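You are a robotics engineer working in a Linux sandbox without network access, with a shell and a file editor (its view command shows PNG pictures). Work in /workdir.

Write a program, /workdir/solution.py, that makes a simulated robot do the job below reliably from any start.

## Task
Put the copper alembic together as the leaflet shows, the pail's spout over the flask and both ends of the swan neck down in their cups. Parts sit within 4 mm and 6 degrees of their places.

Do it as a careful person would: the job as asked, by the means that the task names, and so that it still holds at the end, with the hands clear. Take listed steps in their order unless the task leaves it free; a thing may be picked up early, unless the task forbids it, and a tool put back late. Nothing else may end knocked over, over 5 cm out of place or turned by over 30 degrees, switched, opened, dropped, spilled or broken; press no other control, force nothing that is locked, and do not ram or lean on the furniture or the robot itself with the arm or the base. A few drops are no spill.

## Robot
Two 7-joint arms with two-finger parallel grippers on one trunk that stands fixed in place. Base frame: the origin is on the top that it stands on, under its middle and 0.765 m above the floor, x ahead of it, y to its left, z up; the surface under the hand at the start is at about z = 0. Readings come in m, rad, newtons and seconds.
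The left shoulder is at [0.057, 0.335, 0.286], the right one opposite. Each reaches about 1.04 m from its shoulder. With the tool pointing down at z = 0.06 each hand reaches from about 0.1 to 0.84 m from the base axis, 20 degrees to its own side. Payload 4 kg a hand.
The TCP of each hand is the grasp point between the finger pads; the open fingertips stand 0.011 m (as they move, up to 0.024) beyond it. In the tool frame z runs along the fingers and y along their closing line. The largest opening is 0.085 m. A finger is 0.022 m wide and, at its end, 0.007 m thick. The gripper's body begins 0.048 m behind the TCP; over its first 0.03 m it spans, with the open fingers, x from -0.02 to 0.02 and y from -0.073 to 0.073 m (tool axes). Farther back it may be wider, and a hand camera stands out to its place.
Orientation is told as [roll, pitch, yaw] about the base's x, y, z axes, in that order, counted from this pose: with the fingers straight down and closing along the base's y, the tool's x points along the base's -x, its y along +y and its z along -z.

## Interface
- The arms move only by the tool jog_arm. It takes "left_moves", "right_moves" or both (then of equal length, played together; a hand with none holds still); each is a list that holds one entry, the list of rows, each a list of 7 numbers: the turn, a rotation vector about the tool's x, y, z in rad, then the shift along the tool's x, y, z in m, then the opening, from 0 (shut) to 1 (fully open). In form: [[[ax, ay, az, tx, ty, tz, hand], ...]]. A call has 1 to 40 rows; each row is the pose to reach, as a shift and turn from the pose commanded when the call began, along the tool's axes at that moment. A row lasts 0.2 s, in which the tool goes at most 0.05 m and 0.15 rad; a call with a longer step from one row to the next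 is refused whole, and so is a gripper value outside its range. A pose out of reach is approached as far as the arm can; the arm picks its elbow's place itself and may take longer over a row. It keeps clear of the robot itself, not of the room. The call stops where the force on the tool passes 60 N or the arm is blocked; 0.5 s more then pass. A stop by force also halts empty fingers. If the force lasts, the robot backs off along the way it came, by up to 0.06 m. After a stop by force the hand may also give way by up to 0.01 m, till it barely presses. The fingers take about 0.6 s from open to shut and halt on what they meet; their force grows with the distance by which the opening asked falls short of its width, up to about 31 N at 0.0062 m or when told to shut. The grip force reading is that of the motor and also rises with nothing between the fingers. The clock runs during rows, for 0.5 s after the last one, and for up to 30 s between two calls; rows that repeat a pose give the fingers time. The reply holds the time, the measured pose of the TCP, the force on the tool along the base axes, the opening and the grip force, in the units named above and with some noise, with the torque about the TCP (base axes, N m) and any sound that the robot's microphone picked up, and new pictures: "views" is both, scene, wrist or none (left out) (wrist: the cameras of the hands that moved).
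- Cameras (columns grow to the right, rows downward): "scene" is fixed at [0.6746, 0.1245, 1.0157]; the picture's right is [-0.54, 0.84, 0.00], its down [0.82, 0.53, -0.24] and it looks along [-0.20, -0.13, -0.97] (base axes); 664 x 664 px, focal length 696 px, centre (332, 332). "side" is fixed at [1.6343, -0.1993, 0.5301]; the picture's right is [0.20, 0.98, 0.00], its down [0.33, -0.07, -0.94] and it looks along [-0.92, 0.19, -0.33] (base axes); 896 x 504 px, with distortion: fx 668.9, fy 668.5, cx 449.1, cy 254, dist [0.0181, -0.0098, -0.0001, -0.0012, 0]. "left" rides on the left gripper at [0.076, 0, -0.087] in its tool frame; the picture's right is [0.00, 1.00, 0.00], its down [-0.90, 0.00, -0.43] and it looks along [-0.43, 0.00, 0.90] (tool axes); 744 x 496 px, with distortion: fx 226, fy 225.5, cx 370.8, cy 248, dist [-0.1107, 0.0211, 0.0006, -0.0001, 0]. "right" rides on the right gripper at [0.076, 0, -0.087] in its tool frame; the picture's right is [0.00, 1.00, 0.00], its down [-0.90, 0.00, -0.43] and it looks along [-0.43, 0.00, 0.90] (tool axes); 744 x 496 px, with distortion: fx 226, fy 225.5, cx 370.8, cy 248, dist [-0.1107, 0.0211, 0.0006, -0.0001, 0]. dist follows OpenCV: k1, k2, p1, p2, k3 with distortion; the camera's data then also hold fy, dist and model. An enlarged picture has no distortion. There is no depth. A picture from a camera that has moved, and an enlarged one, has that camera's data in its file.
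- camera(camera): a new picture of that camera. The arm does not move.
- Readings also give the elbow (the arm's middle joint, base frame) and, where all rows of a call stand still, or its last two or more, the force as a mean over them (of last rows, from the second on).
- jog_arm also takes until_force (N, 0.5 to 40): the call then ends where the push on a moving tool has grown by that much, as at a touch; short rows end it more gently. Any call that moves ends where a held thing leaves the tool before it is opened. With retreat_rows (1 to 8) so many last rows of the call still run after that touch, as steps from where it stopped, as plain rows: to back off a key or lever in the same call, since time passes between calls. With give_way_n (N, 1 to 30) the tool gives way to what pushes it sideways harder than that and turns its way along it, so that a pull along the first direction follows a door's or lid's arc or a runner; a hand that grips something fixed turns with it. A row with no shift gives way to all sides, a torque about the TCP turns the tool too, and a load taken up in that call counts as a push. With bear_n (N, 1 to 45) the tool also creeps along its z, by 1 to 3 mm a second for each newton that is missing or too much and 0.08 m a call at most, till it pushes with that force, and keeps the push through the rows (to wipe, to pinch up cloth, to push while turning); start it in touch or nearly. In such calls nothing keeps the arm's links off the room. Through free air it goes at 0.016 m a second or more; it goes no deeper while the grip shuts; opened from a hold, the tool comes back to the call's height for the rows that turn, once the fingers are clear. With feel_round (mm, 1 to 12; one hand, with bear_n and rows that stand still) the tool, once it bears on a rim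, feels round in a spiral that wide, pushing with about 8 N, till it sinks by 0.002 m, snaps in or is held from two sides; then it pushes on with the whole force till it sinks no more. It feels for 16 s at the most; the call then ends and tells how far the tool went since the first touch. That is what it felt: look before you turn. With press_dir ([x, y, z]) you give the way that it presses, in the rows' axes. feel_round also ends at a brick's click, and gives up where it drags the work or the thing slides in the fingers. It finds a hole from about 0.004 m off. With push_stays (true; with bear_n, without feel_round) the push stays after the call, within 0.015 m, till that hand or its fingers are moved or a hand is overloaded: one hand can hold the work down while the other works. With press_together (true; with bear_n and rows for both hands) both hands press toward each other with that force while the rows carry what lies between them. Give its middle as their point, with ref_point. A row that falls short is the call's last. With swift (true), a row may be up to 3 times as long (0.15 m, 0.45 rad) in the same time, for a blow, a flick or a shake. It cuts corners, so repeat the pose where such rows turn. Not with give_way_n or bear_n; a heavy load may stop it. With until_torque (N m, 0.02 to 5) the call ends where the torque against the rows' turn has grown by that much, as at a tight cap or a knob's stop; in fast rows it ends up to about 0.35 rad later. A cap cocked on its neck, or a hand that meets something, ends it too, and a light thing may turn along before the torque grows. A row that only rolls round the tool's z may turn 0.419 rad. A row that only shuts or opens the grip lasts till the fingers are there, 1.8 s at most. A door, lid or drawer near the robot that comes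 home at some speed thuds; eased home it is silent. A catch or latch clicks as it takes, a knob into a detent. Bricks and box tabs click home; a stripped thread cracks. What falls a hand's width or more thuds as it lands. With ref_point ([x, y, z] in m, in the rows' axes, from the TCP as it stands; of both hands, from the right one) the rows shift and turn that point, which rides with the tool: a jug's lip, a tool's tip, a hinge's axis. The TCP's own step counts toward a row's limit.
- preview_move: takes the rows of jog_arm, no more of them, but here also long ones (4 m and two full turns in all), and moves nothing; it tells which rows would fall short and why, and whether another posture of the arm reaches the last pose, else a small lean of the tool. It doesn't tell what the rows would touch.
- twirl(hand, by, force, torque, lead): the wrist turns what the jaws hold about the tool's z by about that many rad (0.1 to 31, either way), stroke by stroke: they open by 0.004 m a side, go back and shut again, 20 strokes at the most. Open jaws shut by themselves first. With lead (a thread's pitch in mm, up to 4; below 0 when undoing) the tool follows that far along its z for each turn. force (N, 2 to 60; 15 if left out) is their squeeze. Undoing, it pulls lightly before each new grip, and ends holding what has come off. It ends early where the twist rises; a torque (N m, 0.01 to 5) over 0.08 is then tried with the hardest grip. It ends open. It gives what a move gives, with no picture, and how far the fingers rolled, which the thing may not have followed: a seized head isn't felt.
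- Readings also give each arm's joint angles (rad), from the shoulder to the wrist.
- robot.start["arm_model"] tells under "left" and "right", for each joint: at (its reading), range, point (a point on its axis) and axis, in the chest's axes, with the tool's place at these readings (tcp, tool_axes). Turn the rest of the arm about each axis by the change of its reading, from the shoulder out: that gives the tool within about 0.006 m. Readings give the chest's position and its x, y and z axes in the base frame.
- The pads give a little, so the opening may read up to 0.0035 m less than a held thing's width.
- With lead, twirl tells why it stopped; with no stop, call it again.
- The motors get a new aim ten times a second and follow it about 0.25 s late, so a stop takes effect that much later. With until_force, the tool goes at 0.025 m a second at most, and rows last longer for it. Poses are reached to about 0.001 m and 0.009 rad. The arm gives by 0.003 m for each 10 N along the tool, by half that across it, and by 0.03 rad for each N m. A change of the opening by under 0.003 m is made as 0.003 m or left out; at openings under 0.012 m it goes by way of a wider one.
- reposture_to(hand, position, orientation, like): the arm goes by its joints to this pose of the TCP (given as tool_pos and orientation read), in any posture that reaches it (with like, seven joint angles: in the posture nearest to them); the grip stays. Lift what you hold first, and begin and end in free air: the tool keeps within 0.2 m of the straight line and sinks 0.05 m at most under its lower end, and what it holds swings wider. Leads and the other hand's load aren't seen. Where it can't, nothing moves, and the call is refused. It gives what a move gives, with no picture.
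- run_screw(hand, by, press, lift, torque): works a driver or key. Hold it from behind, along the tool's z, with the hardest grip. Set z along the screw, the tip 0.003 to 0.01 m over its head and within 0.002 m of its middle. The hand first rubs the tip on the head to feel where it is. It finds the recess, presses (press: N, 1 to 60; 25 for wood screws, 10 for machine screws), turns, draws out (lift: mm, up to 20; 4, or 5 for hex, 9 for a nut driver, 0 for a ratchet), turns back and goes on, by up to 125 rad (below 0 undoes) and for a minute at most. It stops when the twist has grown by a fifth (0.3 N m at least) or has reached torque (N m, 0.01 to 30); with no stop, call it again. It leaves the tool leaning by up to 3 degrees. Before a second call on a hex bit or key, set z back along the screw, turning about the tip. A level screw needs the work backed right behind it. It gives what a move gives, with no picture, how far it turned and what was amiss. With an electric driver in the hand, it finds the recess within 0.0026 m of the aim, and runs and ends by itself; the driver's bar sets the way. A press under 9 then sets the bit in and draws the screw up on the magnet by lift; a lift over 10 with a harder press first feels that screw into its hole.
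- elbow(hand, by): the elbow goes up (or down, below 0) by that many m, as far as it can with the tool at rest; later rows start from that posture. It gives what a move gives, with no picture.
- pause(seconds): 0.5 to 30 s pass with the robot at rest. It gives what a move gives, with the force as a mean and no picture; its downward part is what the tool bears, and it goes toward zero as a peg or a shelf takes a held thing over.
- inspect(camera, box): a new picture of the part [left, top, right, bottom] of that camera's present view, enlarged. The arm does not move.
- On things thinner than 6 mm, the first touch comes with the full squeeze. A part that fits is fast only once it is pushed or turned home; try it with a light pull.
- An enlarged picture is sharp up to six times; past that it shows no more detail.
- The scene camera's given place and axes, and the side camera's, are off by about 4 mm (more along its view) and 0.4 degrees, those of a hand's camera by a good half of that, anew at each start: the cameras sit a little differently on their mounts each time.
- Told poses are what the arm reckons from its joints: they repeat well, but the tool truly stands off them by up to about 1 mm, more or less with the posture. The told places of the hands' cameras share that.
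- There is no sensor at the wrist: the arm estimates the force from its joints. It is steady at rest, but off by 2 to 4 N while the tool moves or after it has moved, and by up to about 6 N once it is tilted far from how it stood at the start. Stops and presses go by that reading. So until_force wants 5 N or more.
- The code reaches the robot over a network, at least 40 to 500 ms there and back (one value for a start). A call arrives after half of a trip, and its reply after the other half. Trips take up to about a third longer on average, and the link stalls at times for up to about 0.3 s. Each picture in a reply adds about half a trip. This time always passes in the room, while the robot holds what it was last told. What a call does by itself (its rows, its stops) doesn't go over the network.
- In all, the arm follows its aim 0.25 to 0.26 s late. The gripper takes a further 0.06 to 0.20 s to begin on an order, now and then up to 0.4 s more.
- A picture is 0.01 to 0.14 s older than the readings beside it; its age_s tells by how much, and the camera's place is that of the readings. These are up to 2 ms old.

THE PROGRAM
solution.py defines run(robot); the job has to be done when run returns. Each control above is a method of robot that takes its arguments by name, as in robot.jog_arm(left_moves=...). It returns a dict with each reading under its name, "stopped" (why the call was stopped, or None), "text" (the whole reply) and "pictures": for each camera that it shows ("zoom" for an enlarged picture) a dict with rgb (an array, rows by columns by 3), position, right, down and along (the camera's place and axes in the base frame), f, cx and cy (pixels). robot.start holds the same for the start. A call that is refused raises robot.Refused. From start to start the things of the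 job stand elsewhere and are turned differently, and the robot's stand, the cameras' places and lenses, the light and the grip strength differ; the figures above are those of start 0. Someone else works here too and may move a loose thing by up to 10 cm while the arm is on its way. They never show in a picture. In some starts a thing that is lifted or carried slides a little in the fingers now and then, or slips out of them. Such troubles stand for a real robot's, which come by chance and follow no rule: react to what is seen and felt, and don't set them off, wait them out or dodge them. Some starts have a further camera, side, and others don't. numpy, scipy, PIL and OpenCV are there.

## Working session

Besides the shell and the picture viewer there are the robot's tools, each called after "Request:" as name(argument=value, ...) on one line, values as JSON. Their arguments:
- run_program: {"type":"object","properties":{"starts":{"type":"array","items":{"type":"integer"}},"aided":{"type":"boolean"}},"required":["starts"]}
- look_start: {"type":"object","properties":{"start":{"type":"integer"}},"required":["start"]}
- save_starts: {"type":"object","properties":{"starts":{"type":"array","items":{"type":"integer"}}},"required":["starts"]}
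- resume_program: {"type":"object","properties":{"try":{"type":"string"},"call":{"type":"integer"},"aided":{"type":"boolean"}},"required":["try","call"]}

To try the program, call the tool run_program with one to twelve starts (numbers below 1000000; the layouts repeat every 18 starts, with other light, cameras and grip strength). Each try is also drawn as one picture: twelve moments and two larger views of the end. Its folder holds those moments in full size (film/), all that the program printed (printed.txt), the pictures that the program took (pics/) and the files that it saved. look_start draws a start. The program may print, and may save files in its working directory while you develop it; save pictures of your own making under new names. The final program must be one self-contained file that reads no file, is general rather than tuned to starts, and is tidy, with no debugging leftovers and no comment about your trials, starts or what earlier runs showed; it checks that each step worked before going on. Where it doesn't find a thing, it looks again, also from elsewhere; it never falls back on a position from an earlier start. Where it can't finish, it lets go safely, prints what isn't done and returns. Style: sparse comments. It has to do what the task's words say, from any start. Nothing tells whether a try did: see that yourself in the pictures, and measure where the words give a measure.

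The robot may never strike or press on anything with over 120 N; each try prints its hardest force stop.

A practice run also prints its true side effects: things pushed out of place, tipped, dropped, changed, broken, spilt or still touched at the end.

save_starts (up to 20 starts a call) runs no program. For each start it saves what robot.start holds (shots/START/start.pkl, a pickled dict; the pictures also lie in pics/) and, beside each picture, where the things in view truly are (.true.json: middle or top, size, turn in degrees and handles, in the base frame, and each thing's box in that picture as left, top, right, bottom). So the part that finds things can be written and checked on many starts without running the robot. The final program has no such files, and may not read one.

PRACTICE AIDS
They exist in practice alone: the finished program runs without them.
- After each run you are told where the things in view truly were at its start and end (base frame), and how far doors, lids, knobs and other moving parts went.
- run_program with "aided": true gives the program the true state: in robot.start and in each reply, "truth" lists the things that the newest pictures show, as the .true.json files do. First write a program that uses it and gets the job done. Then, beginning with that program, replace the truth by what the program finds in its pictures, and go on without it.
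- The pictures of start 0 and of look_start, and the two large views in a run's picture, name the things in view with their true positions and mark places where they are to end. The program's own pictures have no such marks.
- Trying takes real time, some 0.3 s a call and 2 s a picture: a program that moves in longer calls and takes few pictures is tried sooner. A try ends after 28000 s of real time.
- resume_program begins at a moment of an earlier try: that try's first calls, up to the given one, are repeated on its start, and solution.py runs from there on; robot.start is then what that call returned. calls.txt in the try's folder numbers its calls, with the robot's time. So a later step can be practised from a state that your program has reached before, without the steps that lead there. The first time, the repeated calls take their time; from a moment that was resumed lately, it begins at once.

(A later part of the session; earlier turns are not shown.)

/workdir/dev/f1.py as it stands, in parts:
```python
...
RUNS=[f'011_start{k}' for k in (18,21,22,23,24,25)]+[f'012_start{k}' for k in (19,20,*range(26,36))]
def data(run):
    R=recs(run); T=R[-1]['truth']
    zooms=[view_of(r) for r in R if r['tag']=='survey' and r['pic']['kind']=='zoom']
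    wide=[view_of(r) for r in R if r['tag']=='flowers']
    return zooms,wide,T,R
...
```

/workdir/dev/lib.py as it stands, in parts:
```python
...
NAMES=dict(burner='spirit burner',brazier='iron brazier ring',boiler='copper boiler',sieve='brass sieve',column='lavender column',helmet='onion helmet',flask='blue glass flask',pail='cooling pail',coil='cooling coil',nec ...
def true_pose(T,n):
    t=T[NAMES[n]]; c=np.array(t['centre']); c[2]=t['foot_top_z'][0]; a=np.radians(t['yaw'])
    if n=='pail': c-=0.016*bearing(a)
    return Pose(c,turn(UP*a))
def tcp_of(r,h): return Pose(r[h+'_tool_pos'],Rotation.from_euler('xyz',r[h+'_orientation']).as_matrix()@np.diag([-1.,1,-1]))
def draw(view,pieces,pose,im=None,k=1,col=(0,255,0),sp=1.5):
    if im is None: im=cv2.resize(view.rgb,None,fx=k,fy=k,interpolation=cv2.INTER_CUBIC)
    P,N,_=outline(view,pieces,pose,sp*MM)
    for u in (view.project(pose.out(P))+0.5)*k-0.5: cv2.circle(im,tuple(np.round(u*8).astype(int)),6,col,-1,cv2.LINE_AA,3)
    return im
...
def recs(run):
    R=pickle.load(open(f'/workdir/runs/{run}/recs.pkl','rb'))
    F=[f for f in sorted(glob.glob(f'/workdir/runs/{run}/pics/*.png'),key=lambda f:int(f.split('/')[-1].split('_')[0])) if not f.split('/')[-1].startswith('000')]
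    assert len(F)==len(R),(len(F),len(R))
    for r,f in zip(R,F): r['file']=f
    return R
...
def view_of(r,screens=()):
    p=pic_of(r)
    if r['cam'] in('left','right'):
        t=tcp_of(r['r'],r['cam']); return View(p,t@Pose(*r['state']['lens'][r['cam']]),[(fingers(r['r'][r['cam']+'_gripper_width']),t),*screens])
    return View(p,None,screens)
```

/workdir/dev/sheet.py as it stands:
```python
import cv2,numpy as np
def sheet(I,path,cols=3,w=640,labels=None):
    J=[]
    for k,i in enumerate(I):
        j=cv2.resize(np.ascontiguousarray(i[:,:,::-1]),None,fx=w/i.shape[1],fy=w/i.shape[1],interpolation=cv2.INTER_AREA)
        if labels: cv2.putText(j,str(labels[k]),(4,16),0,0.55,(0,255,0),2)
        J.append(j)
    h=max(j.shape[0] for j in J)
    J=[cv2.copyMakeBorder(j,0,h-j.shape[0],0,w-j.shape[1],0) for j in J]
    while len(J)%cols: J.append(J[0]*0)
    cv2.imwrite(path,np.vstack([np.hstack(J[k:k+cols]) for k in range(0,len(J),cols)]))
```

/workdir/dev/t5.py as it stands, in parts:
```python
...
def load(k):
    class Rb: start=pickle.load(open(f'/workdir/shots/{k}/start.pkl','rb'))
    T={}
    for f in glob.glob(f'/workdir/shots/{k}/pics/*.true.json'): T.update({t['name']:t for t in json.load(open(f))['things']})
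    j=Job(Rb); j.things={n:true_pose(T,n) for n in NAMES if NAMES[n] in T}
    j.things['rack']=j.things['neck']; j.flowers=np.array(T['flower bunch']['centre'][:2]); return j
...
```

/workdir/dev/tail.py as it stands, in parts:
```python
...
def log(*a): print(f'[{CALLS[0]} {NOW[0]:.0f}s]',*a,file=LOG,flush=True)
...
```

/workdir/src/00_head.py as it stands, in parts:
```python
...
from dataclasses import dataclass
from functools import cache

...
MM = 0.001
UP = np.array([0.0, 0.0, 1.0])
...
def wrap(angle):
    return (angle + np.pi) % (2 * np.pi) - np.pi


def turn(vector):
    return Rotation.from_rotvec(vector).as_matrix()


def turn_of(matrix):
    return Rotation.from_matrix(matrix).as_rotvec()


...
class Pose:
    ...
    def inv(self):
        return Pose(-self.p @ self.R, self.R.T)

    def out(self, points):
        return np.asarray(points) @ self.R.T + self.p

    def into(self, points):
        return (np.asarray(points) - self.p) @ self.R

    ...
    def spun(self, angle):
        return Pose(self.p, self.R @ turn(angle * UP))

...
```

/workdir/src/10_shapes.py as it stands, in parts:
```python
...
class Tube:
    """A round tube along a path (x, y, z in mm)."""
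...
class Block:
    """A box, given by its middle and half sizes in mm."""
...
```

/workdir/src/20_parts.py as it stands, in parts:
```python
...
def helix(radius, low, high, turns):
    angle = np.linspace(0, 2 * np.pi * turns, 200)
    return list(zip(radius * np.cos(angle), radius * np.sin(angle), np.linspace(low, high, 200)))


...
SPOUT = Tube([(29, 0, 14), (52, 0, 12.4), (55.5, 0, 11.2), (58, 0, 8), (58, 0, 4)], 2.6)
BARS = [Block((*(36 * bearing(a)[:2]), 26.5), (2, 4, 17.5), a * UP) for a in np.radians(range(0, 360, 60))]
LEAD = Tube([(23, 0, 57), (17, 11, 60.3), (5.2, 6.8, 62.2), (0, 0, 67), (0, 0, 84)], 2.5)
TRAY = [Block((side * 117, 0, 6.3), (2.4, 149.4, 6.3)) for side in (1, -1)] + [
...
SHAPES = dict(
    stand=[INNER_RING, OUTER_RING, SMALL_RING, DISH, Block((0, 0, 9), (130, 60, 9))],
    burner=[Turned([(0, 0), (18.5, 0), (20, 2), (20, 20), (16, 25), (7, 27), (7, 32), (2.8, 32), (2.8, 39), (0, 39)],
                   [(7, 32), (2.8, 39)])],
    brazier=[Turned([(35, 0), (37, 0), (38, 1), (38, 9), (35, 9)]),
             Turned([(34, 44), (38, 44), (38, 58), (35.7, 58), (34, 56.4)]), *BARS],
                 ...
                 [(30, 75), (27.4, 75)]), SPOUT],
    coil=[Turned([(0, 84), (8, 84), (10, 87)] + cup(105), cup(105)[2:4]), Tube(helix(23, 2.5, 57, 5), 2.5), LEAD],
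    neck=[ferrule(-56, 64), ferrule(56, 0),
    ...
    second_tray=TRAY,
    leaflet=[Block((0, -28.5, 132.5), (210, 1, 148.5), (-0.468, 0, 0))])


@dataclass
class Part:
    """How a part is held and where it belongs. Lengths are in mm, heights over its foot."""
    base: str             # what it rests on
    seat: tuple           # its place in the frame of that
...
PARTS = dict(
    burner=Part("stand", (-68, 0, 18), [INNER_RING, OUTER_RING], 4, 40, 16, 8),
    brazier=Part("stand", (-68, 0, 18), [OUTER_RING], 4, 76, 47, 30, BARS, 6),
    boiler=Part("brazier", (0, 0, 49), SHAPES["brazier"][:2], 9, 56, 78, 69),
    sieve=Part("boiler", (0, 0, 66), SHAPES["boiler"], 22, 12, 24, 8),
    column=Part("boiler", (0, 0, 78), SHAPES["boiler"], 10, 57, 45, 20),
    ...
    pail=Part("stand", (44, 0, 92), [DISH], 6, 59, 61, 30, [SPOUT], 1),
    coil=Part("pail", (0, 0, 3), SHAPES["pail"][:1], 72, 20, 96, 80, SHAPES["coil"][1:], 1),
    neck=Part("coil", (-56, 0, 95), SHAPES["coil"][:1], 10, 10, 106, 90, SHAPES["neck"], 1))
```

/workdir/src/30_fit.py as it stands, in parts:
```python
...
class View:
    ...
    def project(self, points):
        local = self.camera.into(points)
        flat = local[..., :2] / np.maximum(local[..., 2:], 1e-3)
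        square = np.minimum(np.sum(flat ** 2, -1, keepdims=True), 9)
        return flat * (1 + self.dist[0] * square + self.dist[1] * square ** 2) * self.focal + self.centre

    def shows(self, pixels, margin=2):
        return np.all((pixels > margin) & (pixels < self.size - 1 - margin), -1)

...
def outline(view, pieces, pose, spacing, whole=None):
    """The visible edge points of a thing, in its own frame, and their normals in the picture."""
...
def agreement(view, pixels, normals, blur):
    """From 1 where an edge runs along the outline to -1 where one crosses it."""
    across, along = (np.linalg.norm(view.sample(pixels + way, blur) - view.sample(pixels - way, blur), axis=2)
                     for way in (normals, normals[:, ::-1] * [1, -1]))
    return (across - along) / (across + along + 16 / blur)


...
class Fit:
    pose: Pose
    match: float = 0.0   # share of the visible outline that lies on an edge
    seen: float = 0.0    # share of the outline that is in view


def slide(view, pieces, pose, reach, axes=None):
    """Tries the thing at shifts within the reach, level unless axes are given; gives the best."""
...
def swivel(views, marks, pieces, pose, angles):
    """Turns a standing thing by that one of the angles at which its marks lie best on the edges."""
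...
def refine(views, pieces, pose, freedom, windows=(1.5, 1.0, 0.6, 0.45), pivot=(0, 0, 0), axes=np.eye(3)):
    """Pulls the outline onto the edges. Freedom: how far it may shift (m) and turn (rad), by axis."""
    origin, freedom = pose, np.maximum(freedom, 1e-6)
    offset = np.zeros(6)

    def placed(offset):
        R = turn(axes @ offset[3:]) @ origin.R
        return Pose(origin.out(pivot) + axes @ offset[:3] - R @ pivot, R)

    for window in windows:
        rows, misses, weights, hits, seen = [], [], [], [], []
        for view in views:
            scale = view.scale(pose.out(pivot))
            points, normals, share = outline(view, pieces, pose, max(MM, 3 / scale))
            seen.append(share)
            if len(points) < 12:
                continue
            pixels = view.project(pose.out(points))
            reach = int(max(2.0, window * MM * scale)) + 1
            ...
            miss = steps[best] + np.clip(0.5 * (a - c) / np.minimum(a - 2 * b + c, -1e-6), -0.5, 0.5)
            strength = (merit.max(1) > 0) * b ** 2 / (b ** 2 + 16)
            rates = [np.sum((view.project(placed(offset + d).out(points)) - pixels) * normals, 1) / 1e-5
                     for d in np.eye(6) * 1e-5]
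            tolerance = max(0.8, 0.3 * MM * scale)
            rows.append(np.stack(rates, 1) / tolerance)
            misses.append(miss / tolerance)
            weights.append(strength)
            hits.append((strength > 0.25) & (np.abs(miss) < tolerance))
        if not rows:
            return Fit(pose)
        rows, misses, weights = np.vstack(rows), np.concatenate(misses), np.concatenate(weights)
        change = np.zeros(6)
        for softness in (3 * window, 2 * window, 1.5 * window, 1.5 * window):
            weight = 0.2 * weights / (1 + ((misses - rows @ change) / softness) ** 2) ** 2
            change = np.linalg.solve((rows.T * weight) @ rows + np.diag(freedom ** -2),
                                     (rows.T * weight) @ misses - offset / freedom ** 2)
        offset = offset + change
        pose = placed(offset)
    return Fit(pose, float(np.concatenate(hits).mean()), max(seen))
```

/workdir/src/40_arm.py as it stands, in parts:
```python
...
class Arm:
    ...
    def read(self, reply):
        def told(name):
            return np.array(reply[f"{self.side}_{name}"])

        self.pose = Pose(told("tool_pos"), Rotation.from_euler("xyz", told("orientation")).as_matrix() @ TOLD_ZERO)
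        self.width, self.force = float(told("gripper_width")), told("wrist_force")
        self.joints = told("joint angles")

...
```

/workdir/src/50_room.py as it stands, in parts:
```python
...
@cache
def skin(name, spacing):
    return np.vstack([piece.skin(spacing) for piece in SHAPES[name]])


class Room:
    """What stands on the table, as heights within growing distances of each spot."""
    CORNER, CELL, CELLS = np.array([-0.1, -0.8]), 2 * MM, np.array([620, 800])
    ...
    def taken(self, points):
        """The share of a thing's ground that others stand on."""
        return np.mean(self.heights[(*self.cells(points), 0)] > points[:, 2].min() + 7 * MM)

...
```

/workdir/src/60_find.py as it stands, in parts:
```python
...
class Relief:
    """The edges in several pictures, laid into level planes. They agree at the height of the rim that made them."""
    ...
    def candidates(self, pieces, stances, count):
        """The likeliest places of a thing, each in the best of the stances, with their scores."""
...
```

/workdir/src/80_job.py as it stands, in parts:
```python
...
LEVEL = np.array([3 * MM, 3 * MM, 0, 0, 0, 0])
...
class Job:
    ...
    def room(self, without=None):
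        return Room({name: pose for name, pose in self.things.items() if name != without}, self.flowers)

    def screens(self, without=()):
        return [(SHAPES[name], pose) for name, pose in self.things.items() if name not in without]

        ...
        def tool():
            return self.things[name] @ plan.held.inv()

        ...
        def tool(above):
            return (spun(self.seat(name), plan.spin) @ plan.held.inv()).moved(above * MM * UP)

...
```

```bash
cd /workdir; python - <<'E'
p='src/20_parts.py'; s=open(p).read()
s=s.replace('''

@dataclass
class Part:''','''
# The logarithms of red to green, of blue to green and of green.
COPPER, BRASS, FELT = (0.52, -0.37, 4.7), (0.31, -0.62, 4.95), (0.08, -0.05, 5.25)
TINTS = dict(stand=(0.33, -0.21, 4.6), tray=FELT, second_tray=FELT, leaflet=(0.1, -0.06, 5.25), boiler=COPPER,
             pail=COPPER, column=(0.53, -0.12, 4.45), helmet=COPPER, brazier=(0.13, -0.04, 4.45), sieve=BRASS,
             burner=BRASS, flask=(0.08, 0.11, 5.0), coil=COPPER, neck=COPPER)


@dataclass
class Part:''')
s=s.replace("LEAD = Tube","HELIX = Tube(helix(23, 2.5, 57, 5), 2.5)\nLEAD = Tube").replace("Tube(helix(23, 2.5, 57, 5), 2.5), LEAD]","HELIX, LEAD]")
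open(p,'w').write(s)
p='src/50_room.py'; s=open(p).read()
s=s.replace('''@cache
def skin(name, spacing):
    return np.vstack([piece.skin(spacing) for piece in SHAPES[name]])


''','')
open(p,'w').write(s)
E
cat >> src/20_parts.py <<'E'
@cache
def skin(name, spacing):
    return np.vstack([piece.skin(spacing) for piece in SHAPES[name]])


E
cat >> src/60_find.py <<'E'


def likeness(views, name, pose):
    """From 0 to 1, how well the colour at a place suits the thing."""
    points = skin(name, 5 * MM)
    points = pose.out(points[np.random.default_rng(0).permutation(len(points))[:150]])
    colours = np.vstack([view.rgb[tuple(pixels[view.shows(pixels)].astype(int).T[::-1])]
                         for view, pixels in ((view, view.project(points)) for view in views)])
    red, green, blue = np.median(np.log(colours + 20.0), 0)
    return np.exp(-np.sum((np.subtract((red - green, blue - green, green), TINTS[name]) / [0.3, 0.25, 0.8]) ** 2))
E
cat > dev/f4.py <<'E'
from f1 import *
def floor(things,p):
    return 8*MM*any(np.all(np.abs(things[t].into(p)[:2])<[0.12,0.15]) for t in('tray','second_tray') if t in things)
def find(things,name,rel,tp):
    pieces=SHAPES[name]; room=Room(things,None); part=PARTS.get(name); fits=[]
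    if name=='neck': st=[Pose(12*MM*UP).spun(a) for a in np.radians(range(0,360,3))]
    elif part: st=[Pose(),Pose(8*MM*UP)]
    else: st=[Pose().spun(a) for a in np.radians(range(0,360,2))]
    body=[p for p in pieces if p not in (SPOUT,LEAD,*BARS)]
    for v in rel.views: v.screens=v.screens[:1]+[(SHAPES[n],p) for n,p in things.items()]
    C=[]
    for score,pose in rel.candidates(body,st,60):
        if part and name!='neck': pose.p[2]=floor(things,pose.p)
        P=pose.out(skin(name,12*MM))
        views=[v for v in rel.views if v.shows(v.project(P)).mean()>0.4]
        if views and room.taken(P)<0.15: l=likeness(views,name,pose); C.append((score*l,l,pose,views))
    for score,l,pose,views in sorted(C,key=lambda c:-c[0])[:3]:
        free=np.array([6*MM,6*MM,0,0,0,0.06*(len(st)>2)])
        F=[refine([v],body,pose,free*(1 if part else 3),(3,1.5,1) if part else (12,6,3,1.5)) for v in views]
        w=np.array([f.match**2*f.seen+1e-6 for f in F])
        pose=Pose(np.average([f.pose.p for f in F],0,w),turn(np.average([turn_of(f.pose.R@pose.R.T) for f in F],0,w))@pose.R)
        m=np.average([f.match for f in F],0,[f.seen+1e-6 for f in F])
        fits.append((score,Fit(pose,m),l,views))
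    fits.sort(key=lambda x:-(x[0]+x[1].match*x[2]))
    if not fits: return Pose(),name+' NONE'
    f=fits[0][1]
    if part and part.mark and name!='neck':
        f.pose=swivel(fits[0][3],part.mark[-1:] if name=='coil' else part.mark,pieces,f.pose,np.radians(np.arange(0,360/part.ways,5)))
    e=np.linalg.norm(f.pose.p-tp.p)*1e3 if tp else -1
    ya=np.degrees(wrap((f.pose.yaw-tp.yaw)*(part.ways if part else 1))/(part.ways if part else 1)) if tp and (not part or part.mark) else 0
    oth=[x for x in fits[1:] if np.linalg.norm(x[1].pose.p-f.pose.p)>0.01] or [(0,Fit(None),0)]
    me=lambda x:'%.0f'%(100*(x[0]+x[1].match*x[2]))
    return f.pose,f'{name[:3]} {me(fits[0])}/{me(oth[0])}'+(f' E{e:.0f}' if e>3.5 else '')+(f' Y{ya:.0f}' if abs(ya)>5 else '')
if __name__=='__main__':
  for run in RUNS[int(sys.argv[1]):int(sys.argv[2])]:
    zooms,wide,T,R=data(run); t=time.time(); out=[]; things={}
    coarse=Relief(zooms+wide[1:],(0.1,-0.45),(1.02,0.6),5*MM); fine=Relief(zooms,(0.15,-0.42),(1.02,0.6),2*MM)
    for n in TINTS:
        things[n],s=find(things,n,fine if n in PARTS else coarse,true_pose(T,n) if NAMES.get(n) in T else None); out.append(s)
    print(run[-2:],'|'.join(out),'%.0fs'%(time.time()-t),flush=True)
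E
cd dev; export OMP_NUM_THREADS=1 OPENBLAS_NUM_THREADS=1; python f4.py 0 9 > /tmp/a & python f4.py 9 18 > /tmp/b; wait; cat /tmp/a /tmp/b
```

```text
18 sta 96/63|tra 99/86|sec 86/74|lea 77/41|boi 86/43|pai 88/28|col 89/46|hel 88/43|bra 117/25|sie 95/27|bur 52/35 E227|fla 67/42|coi 66/19|nec 76/55 20s
21 sta 101/50|tra 109/82|sec 82/59|lea 73/33 E21|boi 101/57|pai 113/39|col 125/59|hel 98/37|bra 116/23|sie 117/47|bur 63/54|fla 67/40|coi 72/33|nec 94/50 21s
22 sta 97/68|tra 91/85|sec 85/67|lea 87/61 E8|boi 95/45|pai 77/35|col 86/37|hel 108/57|bra 122/30|sie 97/8|bur 38/3 E7|fla 62/46|coi 85/35|nec 96/35 21s
23 sta 100/49|tra 66/66|sec 66/55|lea 79/51|boi 87/61|pai 119/46|col 122/32|hel 105/57|bra 124/33 Y11|sie 78/53|bur 72/48|fla 60/46|coi 74/39|nec 94/46 21s
24 sta 101/56|tra 97/73|sec 73/58|lea 74/50 E18|boi 85/54|pai 115/44|col 100/40|hel 101/53|bra 125/36|sie 123/58|bur 88/14|fla 81/27|coi 68/31|nec 92/64 21s
25 sta 102/43|tra 74/72|sec 72/58|lea 68/37 E38|boi 89/56|pai 95/40|col 58/32|hel 97/38|bra 94/19|sie 102/20|bur 60/57 E119|fla 63/40|coi 63/17 Y-114|nec 67/62 22s
19 sta 99/51|tra 96/92|sec 92/55|lea 85/62 E14|boi 88/60|pai 79/40|col 82/40|hel 108/50|bra 72/22 E5|sie 109/66|bur 99/8|fla 83/35|coi 69/21|nec 97/38 21s
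20 sta 89/40|tra 103/97|sec 97/51|lea 80/62|boi 78/61|pai 90/56|col 86/29|hel 102/61|bra 95/17|sie 100/39|bur 94/33|fla 65/26|coi 83/33|nec 87/52 21s
26 sta 102/59|tra 108/79|sec 79/57|lea 63/46 E59|boi 93/46|pai 120/42|col 126/45|hel 103/52|bra 76/32 E5 Y6|sie 129/74|bur 102/49|fla 74/48|coi 85/23|nec 82/36 20s
27 sta 91/67|tra 83/57|sec 57/45|lea 81/58|boi 92/59|pai 114/50|col 80/38|hel 96/53|bra 88/32 Y-14|sie 120/51|bur 71/14|fla 78/43|coi 65/24 E4|nec 89/47 21s
28 sta 103/50|tra 84/80|sec 80/51|lea 85/36|boi 87/60|pai 114/43|col 116/34|hel 96/50|bra 79/23 E6|sie 117/59|bur 80/9|fla 67/36|coi 82/27|nec 92/27 20s
29 sta 107/58|tra 82/82|sec 82/62|lea 73/51 E10|boi 75/71 E577|pai 44/40 E490 Y-140|col 136/36|hel 50/33 E426|bra 126/27|sie 107/48|bur 69/11|fla 68/48|coi 35/32 E351 Y-97|nec 79/51 21s
30 sta 110/52|tra 112/83|sec 83/62|lea 77/60 E5|boi 98/65|pai 121/33 Y7|col 110/47|hel 102/39|bra 117/19|sie 119/32|bur 40/11|fla 78/40|coi 57/25 Y46|nec 70/30 21s
31 sta 106/60|tra 90/90|sec 90/64|lea 73/45 E5|boi 112/54|pai 125/28|col 137/32|hel 106/37|bra 108/33|sie 81/47|bur 64/23|fla 69/42|coi 60/22|nec 58/26 21s
32 sta 84/64|tra 98/64|sec 67/64|lea 45/41 E543 Y9|boi 102/28|pai 38/34 E362 Y-16|col 113/41|hel 83/44|bra 103/36|sie 96/50|bur 82/6|fla 54/39 E8|coi 64/32 E8 Y-10|nec 73/54 22s
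33 sta 104/58|tra 100/84|sec 84/57|lea 67/44 E35|boi 92/43|pai 111/34|col 124/58|hel 108/51|bra 128/25|sie 123/81|bur 107/54|fla 87/28|coi 83/37|nec 94/32 22s
34 sta 100/53|tra 80/79|sec 79/52|lea 77/46 E25|boi 86/67|pai 132/50|col 90/29|hel 71/70 E424|bra 120/31 Y14|sie 100/67|bur 68/48|fla 87/42|coi 44/23 E415 Y-98|nec 104/50 21s
35 sta 92/62|tra 102/71|sec 71/55|lea 75/60|boi 82/60|pai 57/39 Y-46|col 106/31|hel 94/43|bra 114/25|sie 93/39|bur 50/10|fla 71/32|coi 69/32 E4 Y75|nec 89/40 20s
```

```bash
cd /workdir/dev; cat > f6.py <<'E'
from f1 import *
def floor(things,p):
    return 8*MM*any(np.all(np.abs(things[t].into(p)[:2])<[0.12,0.15]) for t in('tray','second_tray') if t in things)
def agree(v,pieces,pose):
    P,N,seen=outline(v,pieces,pose,2*MM)
    return agreement(v,v.project(pose.out(P))[None],N,0.7).mean() if len(P) else 0
import collections
A=collections.defaultdict(list)
for run in RUNS[int(sys.argv[1]):int(sys.argv[2])]:
    zooms,wide,T,R=data(run); things={n:true_pose(T,n) for n in NAMES if NAMES[n] in T}
    fine=Relief(zooms,(0.15,-0.42),(1.02,0.6),2*MM)
    for name in list(PARTS)[:-1]:
        pieces=SHAPES[name]; body=[p for p in pieces if p not in (SPOUT,LEAD,*BARS)]; tp=things[name]
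        C=fine.candidates(body,[Pose(),Pose(8*MM*UP)],30); L=[]
        for score,pose in C:
            views=[v for v in zooms if v.shows(v.project(pose.out(skin(name,12*MM)))).mean()>0.6]
            if views: L.append((score,likeness(views,name,pose),pose,views))
        for score,l,pose,views in sorted(L,key=lambda c:-c[0]*c[1])[:4]:
            true=np.linalg.norm((pose.p-tp.p)[:2])<9*MM
            pose.p[2]=tp.p[2] if true else 8*MM
            F=[refine([v],body,slide(v,body,pose,6*MM),[2*MM,2*MM,0,0,0,0],(1.5,1)) for v in views]
            ag=[agree(v,body,f.pose) for v,f in zip(views,F)]
            A[name].append((run[-2:],true,score,l,np.mean([f.match for f in F]),np.mean(ag),len(views),np.linalg.norm(np.mean([f.pose.p for f in F],0)-tp.p)*1e3))
pickle.dump(dict(A),open(f'/tmp/A{sys.argv[1]}.pkl','wb'))
E
export OMP_NUM_THREADS=1 OPENBLAS_NUM_THREADS=1; python f6.py 0 9 & python f6.py 9 18; wait; cat > f7.py <<'E'
import pickle,numpy as np
np.set_printoptions(precision=2,suppress=True,linewidth=200)
a,b=[pickle.load(open(f'/tmp/A{k}.pkl','rb')) for k in (0,9)]
for n in a:
    v=a[n]+b[n]; t=np.array([x[2:] for x in v if x[1]]); f=np.array([x[2:] for x in v if not x[1]])
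    print(n.ljust(8),len(t),'TRUE min',t.min(0)[:5],'med',np.median(t,0),'maxerr %.1f'%t[:,5].max(),' FALSE max',f.max(0)[:4],'med',np.median(f,0)[:4])
E
python f7.py
```

```text
burner   18 TRUE min [0.25 0.38 0.52 0.37 1.  ] med [0.37 0.77 0.63 0.42 3.   0.97] maxerr 2.2  FALSE max [0.3  0.97 0.57 0.36] med [0.2  0.36 0.39 0.19]
brazier  18 TRUE min [0.41 0.69 0.64 0.41 2.  ] med [0.48 0.94 0.8  0.5  2.5  0.85] maxerr 2.0  FALSE max [0.48 0.97 0.4  0.36] med [0.28 0.56 0.32 0.17]
boiler   18 TRUE min [0.42 0.63 0.5  0.46 2.  ] med [0.48 0.87 0.6  0.54 2.   0.8 ] maxerr 2.1  FALSE max [0.46 0.98 0.42 0.38] med [0.26 0.75 0.31 0.2 ]
sieve    18 TRUE min [0.41 0.79 0.52 0.31 2.  ] med [0.47 0.93 0.7  0.37 3.   0.62] maxerr 1.8  FALSE max [0.46 0.98 0.63 0.43] med [0.28 0.35 0.36 0.23]
column   18 TRUE min [0.54 0.3  0.59 0.48 2.  ] med [0.58 0.87 0.7  0.55 2.   0.91] maxerr 1.8  FALSE max [0.43 0.96 0.45 0.39] med [0.29 0.68 0.31 0.2 ]
helmet   18 TRUE min [0.38 0.75 0.52 0.42 3.  ] med [0.44 0.97 0.61 0.48 3.   0.69] maxerr 2.0  FALSE max [0.34 0.98 0.45 0.31] med [0.25 0.75 0.37 0.2 ]
flask    18 TRUE min [0.22 0.78 0.43 0.23 1.  ] med [0.35 0.91 0.48 0.32 2.   1.61] maxerr 3.8  FALSE max [0.22 0.91 0.5  0.23] med [0.17 0.64 0.33 0.14]
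pail     18 TRUE min [0.54 0.42 0.57 0.46 2.  ] med [0.59 0.87 0.72 0.5  2.   1.02] maxerr 1.6  FALSE max [0.5  0.98 0.67 0.52] med [0.31 0.71 0.35 0.24]
coil     18 TRUE min [0.25 0.82 0.45 0.28 2.  ] med [0.34 0.93 0.51 0.31 2.5  0.84] maxerr 2.4  FALSE max [0.42 0.99 0.35 0.27] med [0.25 0.77 0.29 0.18]
```

```bash
cd /workdir; sed -i 's/^from functools import cache$/from functools import cache, cached_property/' src/00_head.py; cat >> src/60_find.py <<'E'


def body_of(name):
    """The pieces of a thing that look the same however it is turned, or all of them."""
    return [piece for piece in SHAPES[name] if piece not in (SPOUT, LEAD, *BARS)]


class Lead:
    """A place where a thing may stand."""

    def __init__(self, name, pose, score, views):
        self.name, self.pose, self.score = name, pose, score
        self.points = pose.out(skin(name, 8 * MM))
        self.views = [view for view in views if view.shows(view.project(self.points[::5])).mean() > 0.5]
        self.tint = likeness(self.views, name, pose) if self.views else 0.0

    @cached_property
    def merit(self):
        """Fits the thing in each picture by itself, and weighs the evidence."""
        pieces, start = body_of(self.name), self.pose
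        size = max(1.0, np.ptp(self.points, axis=0).max() / 0.1)
        freedom = [2 * MM * size] * 2 + [0, 0, 0, 0.05 * (size > 1)]
        fits = [refine([view], pieces, slide(view, pieces, start, 6 * MM * size), freedom, (2 * size, size, 1))
                for view in self.views]
        weights = np.array([fit.seen for fit in fits]) + 1e-6
        evidence = np.array([fit.match + fit.agreement for fit in fits])
        trust = weights * np.maximum(evidence, 0.01) ** 4
        self.pose = Pose(np.average([fit.pose.p for fit in fits], 0, trust), start.R)
        self.pose = Pose(self.pose.p, turn(np.average([turn_of(fit.pose.R @ start.R.T) for fit in fits], 0, trust)) @ start.R)
        return (self.score + np.average(evidence, 0, weights)) * self.tint ** 0.25
E
python - <<'E'
p='src/30_fit.py'; s=open(p).read()
s=s.replace('''    seen: float = 0.0    # share of the outline that is in view
''','''    seen: float = 0.0    # share of the outline that is in view
    agreement: float = 0.0
''')
s=s.replace("rows, misses, weights, hits, seen = [], [], [], [], []","rows, misses, weights, hits, seen, runs = [], [], [], [], [], []")
s=s.replace("            hits.append((strength > 0.25) & (np.abs(miss) < tolerance))\n","            hits.append((strength > 0.25) & (np.abs(miss) < tolerance))\n            runs.append(agreement(view, pixels[None], normals, max(0.7, 0.2 * MM * scale))[0])\n")
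s=s.replace("float(np.concatenate(hits).mean()), max(seen))","float(np.concatenate(hits).mean()), max(seen), float(np.concatenate(runs).mean()))")
open(p,'w').write(s)
E
cat > dev/f4.py <<'E'
from f1 import *
def floor(things,p):
    return 8*MM*any(np.all(np.abs(things[t].into(p)[:2])<[0.12,0.15]) for t in('tray','second_tray') if t in things)
def leads(things,name,rel):
    part=PARTS.get(name)
    if name=='neck': st=[Pose(12*MM*UP).spun(a) for a in np.radians(range(0,360,3))]
    elif part: st=[Pose(),Pose(8*MM*UP)]
    else: st=[Pose().spun(a) for a in np.radians(range(0,360,2))]
    L=[]
    for score,pose in rel.candidates(body_of(name),st,50):
        if len(st)==2: pose.p[2]=floor(things,pose.p)
        L.append(Lead(name,pose,score,rel.views))
    return sorted([l for l in L if l.views],key=lambda l:-l.score*l.tint**0.5)
def search(things,names,rel,T):
    L={n:leads(things,n,rel) for n in names}; out={}
    while L:
        room=Room(things,None)
        for v in rel.views: v.screens=v.screens[:1]+[(SHAPES[n],p) for n,p in things.items()]
        C=[l for n in L for l in [l for l in L[n] if room.taken(l.points)<0.15][:3]]
        best=max(C,key=lambda l:l.merit); n=best.name; things[n]=best.pose; del L[n]
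        oth=max([l.merit for l in C if l.name==n and np.linalg.norm(l.pose.p-best.pose.p)>0.03]+[0])
        e=np.linalg.norm(best.pose.p-true_pose(T,n).p)*1e3 if NAMES.get(n) in T else 0
        y=np.degrees(wrap(best.pose.yaw-true_pose(T,n).yaw)) if n in('neck','stand','leaflet') and NAMES[n] in T else 0
        out[n]=f'{n[:3]} {best.merit*100:.0f}/{oth*100:.0f}'+(f' E{e:.0f}' if e>3 else '')+(f' Y{y:.0f}' if abs(y)>1.5 else '')
    return [out[n] for n in names]
if __name__=='__main__':
  for run in RUNS[int(sys.argv[1]):int(sys.argv[2])]:
    zooms,wide,T,R=data(run); t=time.time(); things={}
    coarse=Relief(zooms+wide[1:],(0.1,-0.45),(1.02,0.6),5*MM); fine=Relief(zooms,(0.15,-0.42),(1.02,0.6),2*MM)
    out=search(things,list(TINTS)[:4],coarse,T); t1=time.time()-t; out+=search(things,list(PARTS),fine,T)
    print(run[-2:],'|'.join(out),'%.0f %.0fs'%(t1,time.time()-t),flush=True)
E
cd dev; export OMP_NUM_THREADS=1 OPENBLAS_NUM_THREADS=1; python f4.py 0 9 > /tmp/a & python f4.py 9 18 > /tmp/b; wait; cat /tmp/a /tmp/b
```

```text
18 sta 150/100|tra 163/162|sec 162/119|lea 136/89 E8|bur 106/76|bra 166/68|boi 147/52|sie 130/79|col 154/57|hel 140/74|fla 104/65|pai 158/96|coi 104/47|nec 120/77 13 26s
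21 sta 155/90|tra 165/155|sec 155/93|lea 119/63 E7|bur 124/78|bra 168/66|boi 166/51|sie 168/93|col 181/96|hel 147/70|fla 105/63|pai 175/114|coi 105/62|nec 126/91 12 26s
22 sta 157/107|tra 161/152|sec 152/87|lea 134/86 E5|bur 127/40|bra 177/68|boi 161/49|sie 137/58|col 177/91|hel 156/97|fla 112/72|pai 166/103|coi 127/65|nec 136/57 13 26s
23 sta 154/97|tra 137/125|sec 125/88|lea 110/79 E5|bur 131/76|bra 175/66|boi 151/50|sie 126/38|col 176/79|hel 155/89|fla 104/65|pai 182/104|coi 105/57|nec 122/64 12 25s
24 sta 157/98|tra 174/153|sec 153/83|lea 117/69 E7 Y2|bur 147/48|bra 177/69|boi 160/58|sie 160/101|col 182/80|hel 152/91|fla 123/60|pai 176/115|coi 123/52|nec 128/64 11 25s
25 sta 145/96|tra 144/138|sec 138/92|lea 117/93 E23|bur 129/76|bra 175/66|boi 163/62|sie 143/75|col 157/75|hel 148/83|fla 105/54 E3|pai 170/93|coi 114/53|nec 123/91 12 26s
19 sta 150/92|tra 163/162|sec 162/80|lea 121/109 E9|bur 141/40|bra 171/57|boi 153/51|sie 150/85|col 174/60|hel 156/81|fla 118/54|pai 162/99|coi 100/58|nec 128/63 12 26s
20 sta 143/63|tra 158/157|sec 157/82|lea 130/91 E11|bur 150/62|bra 172/58|boi 163/99|sie 163/88|col 191/81|hel 155/102|fla 106/53|pai 163/65|coi 132/39|nec 136/76 12 26s
26 sta 158/97|tra 175/151|sec 151/106|lea 81/80 E51 Y2|bur 147/71|bra 170/73|boi 151/52|sie 173/101|col 188/82|hel 154/86|fla 132/66|pai 182/101|coi 122/55|nec 138/58 13 26s
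27 sta 142/94|tra 159/138|sec 138/84|lea 126/96 E5|bur 131/49|bra 156/68|boi 144/56|sie 163/88|col 159/80|hel 145/76|fla 135/68|pai 177/102|coi 107/57|nec 116/64 13 26s
28 sta 155/93|tra 157/124|sec 124/76|lea 122/75 E15|bur 133/54|bra 170/72|boi 150/48|sie 158/108|col 183/84|hel 141/85|fla 112/58|pai 162/103|coi 120/38|nec 133/50 12 25s
29 sta 161/92|tra 164/156|sec 156/79|lea 111/88 E6|bur 125/76|bra 178/69|boi 146/50|sie 148/93|col 207/71|hel 158/84|fla 90/68|pai 181/90|coi 128/56|nec 144/77 13 26s
30 sta 164/96|tra 181/113|sec 113/84|lea 116/86 E4|bur 119/41|bra 175/67|boi 160/50|sie 166/80|col 180/89|hel 153/70|fla 115/66|pai 171/110|coi 94/60|nec 132/52 13 27s
31 sta 163/103|tra 162/151|sec 151/95|lea 147/64|bur 133/74|bra 176/77|boi 165/47|sie 124/40|col 202/82|hel 153/69|fla 111/60|pai 186/100|coi 102/30|nec 121/61 12 26s
32 sta 134/99|tra 160/125|sec 125/93|lea 115/105 E13|bur 140/53|bra 154/71|boi 152/49|sie 142/91|col 168/80|hel 136/70|fla 101/59|pai 167/124|coi 103/58|nec 113/51 12 26s
33 sta 157/97|tra 169/156|sec 156/98|lea 84/80 E17 Y6|bur 155/71|bra 183/66|boi 159/47|sie 173/109|col 176/103|hel 155/83|fla 120/56|pai 170/98|coi 123/66|nec 133/58 12 27s
34 sta 154/102|tra 151/140|sec 140/72|lea 119/93 E19|bur 123/66|bra 165/64|boi 152/59|sie 150/105|col 180/87|hel 138/93|fla 124/68|pai 188/104|coi 126/62|nec 127/63 Y-2 11 25s
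35 sta 147/85|tra 166/141|sec 141/88|lea 133/94 E10|bur 126/50|bra 170/69|boi 150/105|sie 129/79|col 163/84|hel 141/81|fla 106/53|pai 149/80|coi 110/60|nec 127/77 13 26s
```

```bash
cd /workdir/dev; cat > f8.py <<'E'
from f4 import *
for run in RUNS[int(sys.argv[1]):int(sys.argv[2])]:
    zooms,wide,T,R=data(run); t=time.time(); things={}
    wh=[view_of(r) for r in R if r['tag']=='survey' and r['pic']['kind']!='zoom']
    out=search(things,list(TINTS)[:4],Relief(wh[:3]+wh[4:]+wide[1:],(0.1,-0.45),(1.02,0.6),5*MM),T)
    print(run[-2:],'|'.join(out),'%.0fs'%(time.time()-t),flush=True)
E
export OMP_NUM_THREADS=1 OPENBLAS_NUM_THREADS=1; python f8.py 0 9 > /tmp/a & python f8.py 9 18 > /tmp/b; wait; cat /tmp/a /tmp/b
cat > f9.py <<'E'
from f1 import *
I=[]
for run in ('012_start26','012_start33'):
    zooms,wide,T,R=data(run); wh=[view_of(r) for r in R if r['tag']=='survey' and r['pic']['kind']!='zoom']
    for v in wide[1:]+wh[1:2]: I.append(draw(v,SHAPES['leaflet'],true_pose(T,'leaflet'),sp=12))
sheet(I,'/workdir/view/a.png',cols=3,w=600)
E
python f9.py
```

```text
18 sta 132/98|tra 145/141|sec 141/94|lea 165/132 E3 13s
21 sta 147/95|tra 168/137|sec 137/87|lea 149/93 14s
22 sta 157/105|tra 155/136|sec 136/93|lea 166/95 12s
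23 sta 145/104|tra 138/129|sec 129/71|lea 142/69 12s
24 sta 153/102|tra 162/142|sec 142/88|lea 148/80 E5 14s
25 sta 148/96|tra 160/140|sec 140/94|lea 152/75 15s
19 sta 147/92|tra 157/149|sec 149/82|lea 125/118 E67 13s
20 sta 139/60|tra 152/141|sec 141/47|lea 165/91 E4 13s
26 sta 157/102|tra 166/147|sec 147/91|lea 91/80 E55 Y3 14s
27 sta 143/96|tra 145/128|sec 128/82|lea 138/76 14s
28 sta 146/88|tra 151/127|sec 127/82|lea 153/79 E5 13s
29 sta 153/105|tra 149/127|sec 127/68|lea 138/82 E3 13s
30 sta 150/98|tra 155/104|sec 104/72|lea 105/77 E43 14s
31 sta 156/109|tra 152/119|sec 119/87|lea 134/100 E3 14s
32 sta 136/97|tra 140/122|sec 122/88|lea 146/98 E5 13s
33 sta 153/92|tra 160/138|sec 138/82|lea 154/95 E4 15s
34 sta 148/106|tra 147/135|sec 135/75|lea 152/88 12s
35 sta 138/87|tra 150/130|sec 130/80|lea 168/90 E3 13s
```

View /workdir/view/a.png

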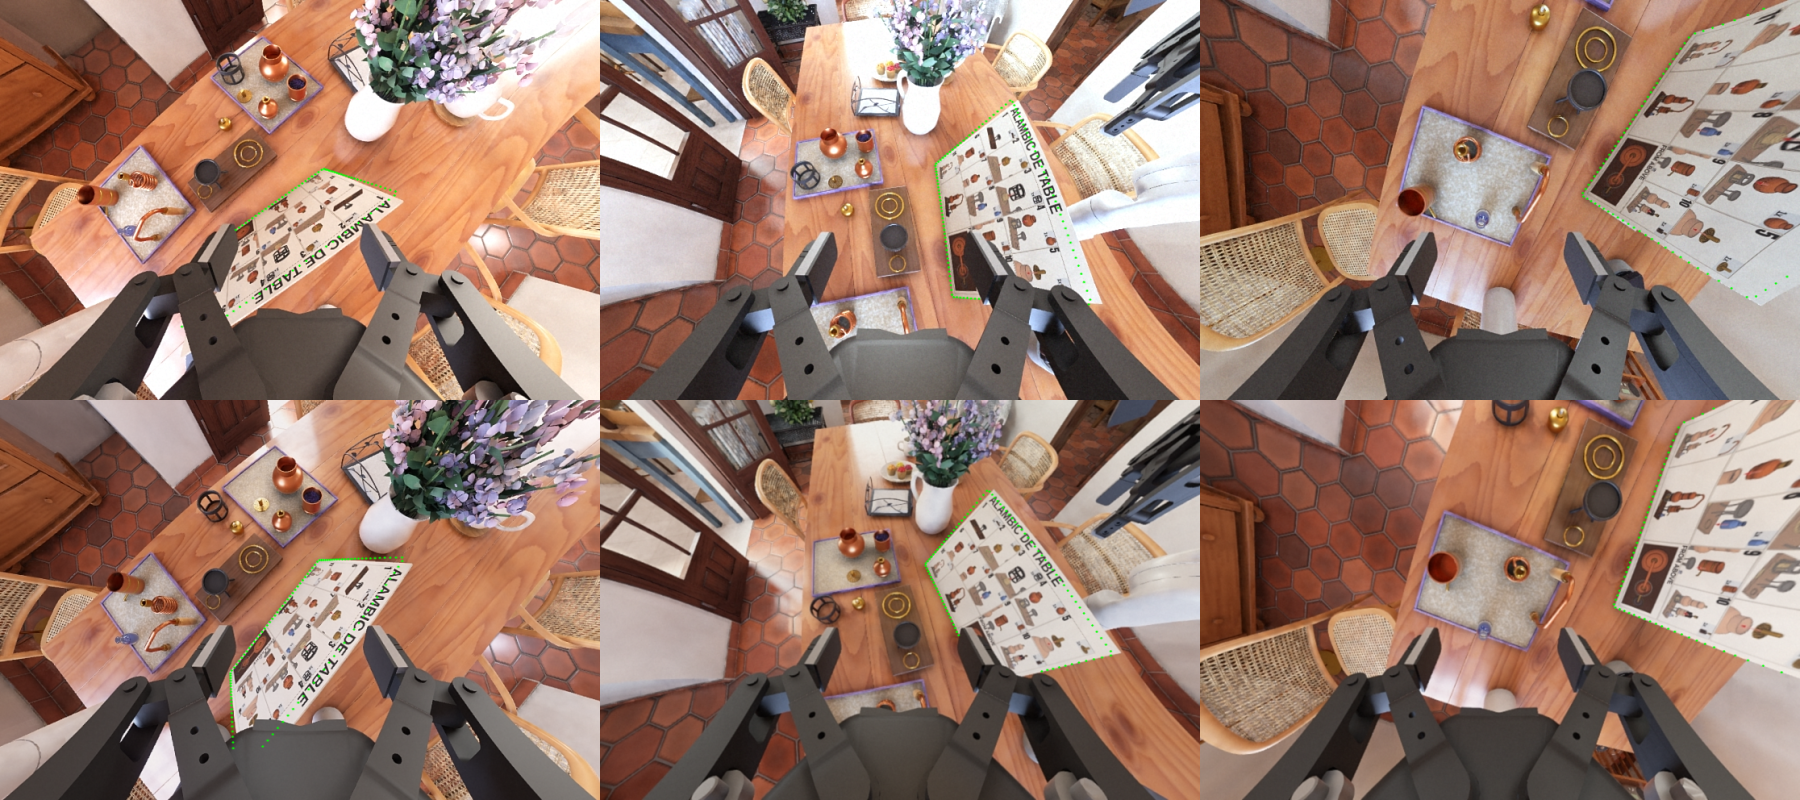

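```bash
cd /workdir/dev; cat > f10.py <<'E'
from f1 import *
from scipy.optimize import minimize
D=[]
for run in ('012_start26','012_start33','012_start34','011_start24'):
    zooms,wide,T,R=data(run); wh=[view_of(r) for r in R if r['tag']=='survey' and r['pic']['kind']!='zoom']
    D+=[(v,true_pose(T,'leaflet')) for v in wide[1:]+wh[1:4]]
def model(x):
    yb,yt,zt,hw=x
    return [Block((0,(yb+yt)/2,zt/2),(hw,0.5,np.hypot(yt-yb,zt)/2),(-np.arctan2(yt-yb,zt),0,0))]
def cost(x,blur):
    s=0
    for v,p in D:
        P,N,_=outline(v,model(x),p,10*MM); s-=agreement(v,v.project(p.out(P))[None],N,blur).mean()
    return s/len(D)
best=min(((cost([-95.5,yt,zt,210],2),yt,zt) for yt in range(30,101,6) for zt in range(240,280,6))); print(best)
x=[-95.5,best[1],best[2],210]
for b in (2,1): r=minimize(cost,x,args=(b,),method='Nelder-Mead',options=dict(initial_simplex=np.array(x)+np.vstack([np.zeros(4),np.eye(4)*3]),maxfev=120)); x=r.x; print(x,r.fun)
m=model(x)[0]; print(m.pose.p*1e3,m.half*1e3,turn_of(m.pose.R).round(4).tolist())
E
python f10.py
```

```text
(np.float32(-0.6546314), 54, 264)
[-92.68  54.39 265.17 211.02] -0.6894860863685608
[-93.26  55.42 265.11 211.28] -0.6691607236862183
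[  0.   -18.92 132.55] [211.28   0.5  151.98] [-0.5111, 0.0, 0.0]
```

```bash
cd /workdir; sed -i 's/leaflet=\[Block((0, -28.5, 132.5), (210, 1, 148.5), (-0.468, 0, 0))\]/leaflet=[Block((0, -19, 132.5), (211, 0.6, 152), (-0.511, 0, 0))]/; s/20, 96, 80, SHAPES\["coil"\]\[1:\], 1)/20, 96, 80, [LEAD], 1)/' src/20_parts.py; cd dev; export OMP_NUM_THREADS=1 OPENBLAS_NUM_THREADS=1; (python f8.py 0 18 | cut -d'|' -f4 | tr '\n' ';' > /tmp/a) & cat > g1.py <<'E'
from lib import *
for k in (0,1,2,3,5,6):
    R=recs(f'010_start{k}'); out=[]
    for n in ('brazier','pail','coil'):
        rs=[r for r in R if r['tag']=='take '+n]
        if not rs: continue
        r=rs[0]; v=view_of(r); tp=true_pose(r['truth'],n); part=PARTS[n]
        f=refine([v],body_of(n),slide(v,body_of(n),tp.spun(2),8*MM),LEVEL)
        p=swivel([v],part.mark,SHAPES[n],f.pose,np.radians(np.arange(0,360/part.ways,4)))
        f2=refine([v],SHAPES[n],p,LEVEL+[0,0,0,0,0,0.05])
        e=lambda p: np.degrees(wrap((p.yaw-tp.yaw)*part.ways)/part.ways)
        out.append(f'{n} {e(p):.0f}->{e(f2.pose):.1f} m{f.match:.2f}->{f2.match:.2f} seen {outline(v,part.mark,tp,2*MM,SHAPES[n])[0].shape[0]}')
    print(k,' | '.join(out))
R=recs('010_start2'); n='pail'; pivot=PARTS[n].grip*MM*UP
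r0=[r for r in R if r['call']==165][0]; held=Pose(*r0['state']['things'][n]); held=tcp_of(r0['r'],'left').inv()@held
for c in (168,171):
    r=[r for r in R if r['call']==c][0]; v=view_of(r); tool=tcp_of(r['r'],'left'); p0=tool@held
    for t in (-9,-6,-3,0,3,6,9):
        Rr=turn(tool.R[:,1]*np.radians(t))@p0.R; p=Pose(p0.out(pivot)-Rr@pivot,Rr)
        p=slide(v,SHAPES[n],p,10*MM,tool.R.T[[0,2]])
        f=refine([v],SHAPES[n],p,[2*MM,0.3*MM,2*MM,0.005,0.04,0.005],pivot=pivot,axes=tool.R)
        print(c,t,'m%.2f a%.2f'%(f.match,f.agreement),(f.pose.out(pivot)-p0.out(pivot))@tool.R*1e3,np.degrees(turn_of(f.pose.R@p0.R.T)@tool.R))
E
python g1.py; wait; cat /tmp/a
```

```text
0 brazier -1->-0.3 m0.82->0.72 seen 206 | pail -17->-17.9 m0.85->0.84 seen 0 | coil -121->-119.6 m0.65->0.59 seen 0
1 brazier 15->13.2 m0.45->0.52 seen 168 | pail -1->-0.3 m0.82->0.79 seen 26 | coil -1->0.6 m0.55->0.64 seen 34
2 brazier -1->0.4 m0.77->0.69 seen 219 | pail 79->79.1 m0.83->0.83 seen 0
3 brazier -1->0.4 m0.74->0.69 seen 179 | pail 7->5.7 m0.72->0.71 seen 16 | coil -121->-120.3 m0.58->0.53 seen 0
5 brazier -1->-0.7 m0.76->0.66 seen 170 | pail -1->-1.0 m0.87->0.86 seen 17 | coil -169->-168.7 m0.57->0.51 seen 15
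6 brazier -1->-0.7 m0.63->0.58 seen 177 | pail -1->-2.4 m0.60->0.60 seen 1 | coil -101->-100.9 m0.56->0.62 seen 7
168 -9 m0.33 a0.20 [-6.18 -0.02  4.22] [ 0.04 -7.79  0.  ]
168 -6 m0.46 a0.30 [-3.38  0.11  1.54] [-0.03 -5.09 -0.  ]
168 -3 m0.66 a0.43 [-0.53  0.09  0.23] [-0.02 -0.1   0.  ]
168 0 m0.86 a0.52 [-0.29  0.1  -0.01] [0.   0.15 0.  ]
168 3 m0.61 a0.36 [-2.54  0.06  1.23] [-0.03  2.26  0.  ]
168 6 m0.57 a0.32 [-4.99  0.04  2.53] [-0.04  4.66  0.  ]
168 9 m0.44 a0.28 [-7.82  0.02  3.97] [-0.04  7.6   0.  ]
171 -9 m0.52 a0.27 [ 1.8  -0.17  2.56] [ 0.16 -8.74  0.01]
171 -6 m0.57 a0.31 [-1.46 -0.01 -0.95] [ 0.02 -5.43  0.  ]
171 -3 m0.54 a0.34 [-2.93  0.06  5.28] [-0.   -1.86 -0.  ]
171 0 m0.89 a0.58 [-0.23  0.08  2.37] [-0.17  0.89  0.  ]
171 3 m0.72 a0.49 [ 0.31 -0.01  2.12] [ 0.12  1.8  -0.  ]
171 6 m0.60 a0.36 [-4.61  0.05  4.87] [-0.14  5.1   0.01]
171 9 m0.53 a0.32 [-5.54 -0.05  4.93] [ 0.18  7.86 -0.01]
lea 199/108 13s;lea 209/97 13s;lea 225/81 12s;lea 196/151 12s;lea 202/94 12s;lea 193/73 13s;lea 215/91 14s;lea 208/82 13s;lea 207/100 13s;lea 186/74 14s;lea 200/98 13s;lea 194/79 12s;lea 196/140 13s;lea 164/85 14s;lea 148/102 E78 13s;lea 211/89 14s;lea 216/157 12s;lea 208/143 13s;
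```

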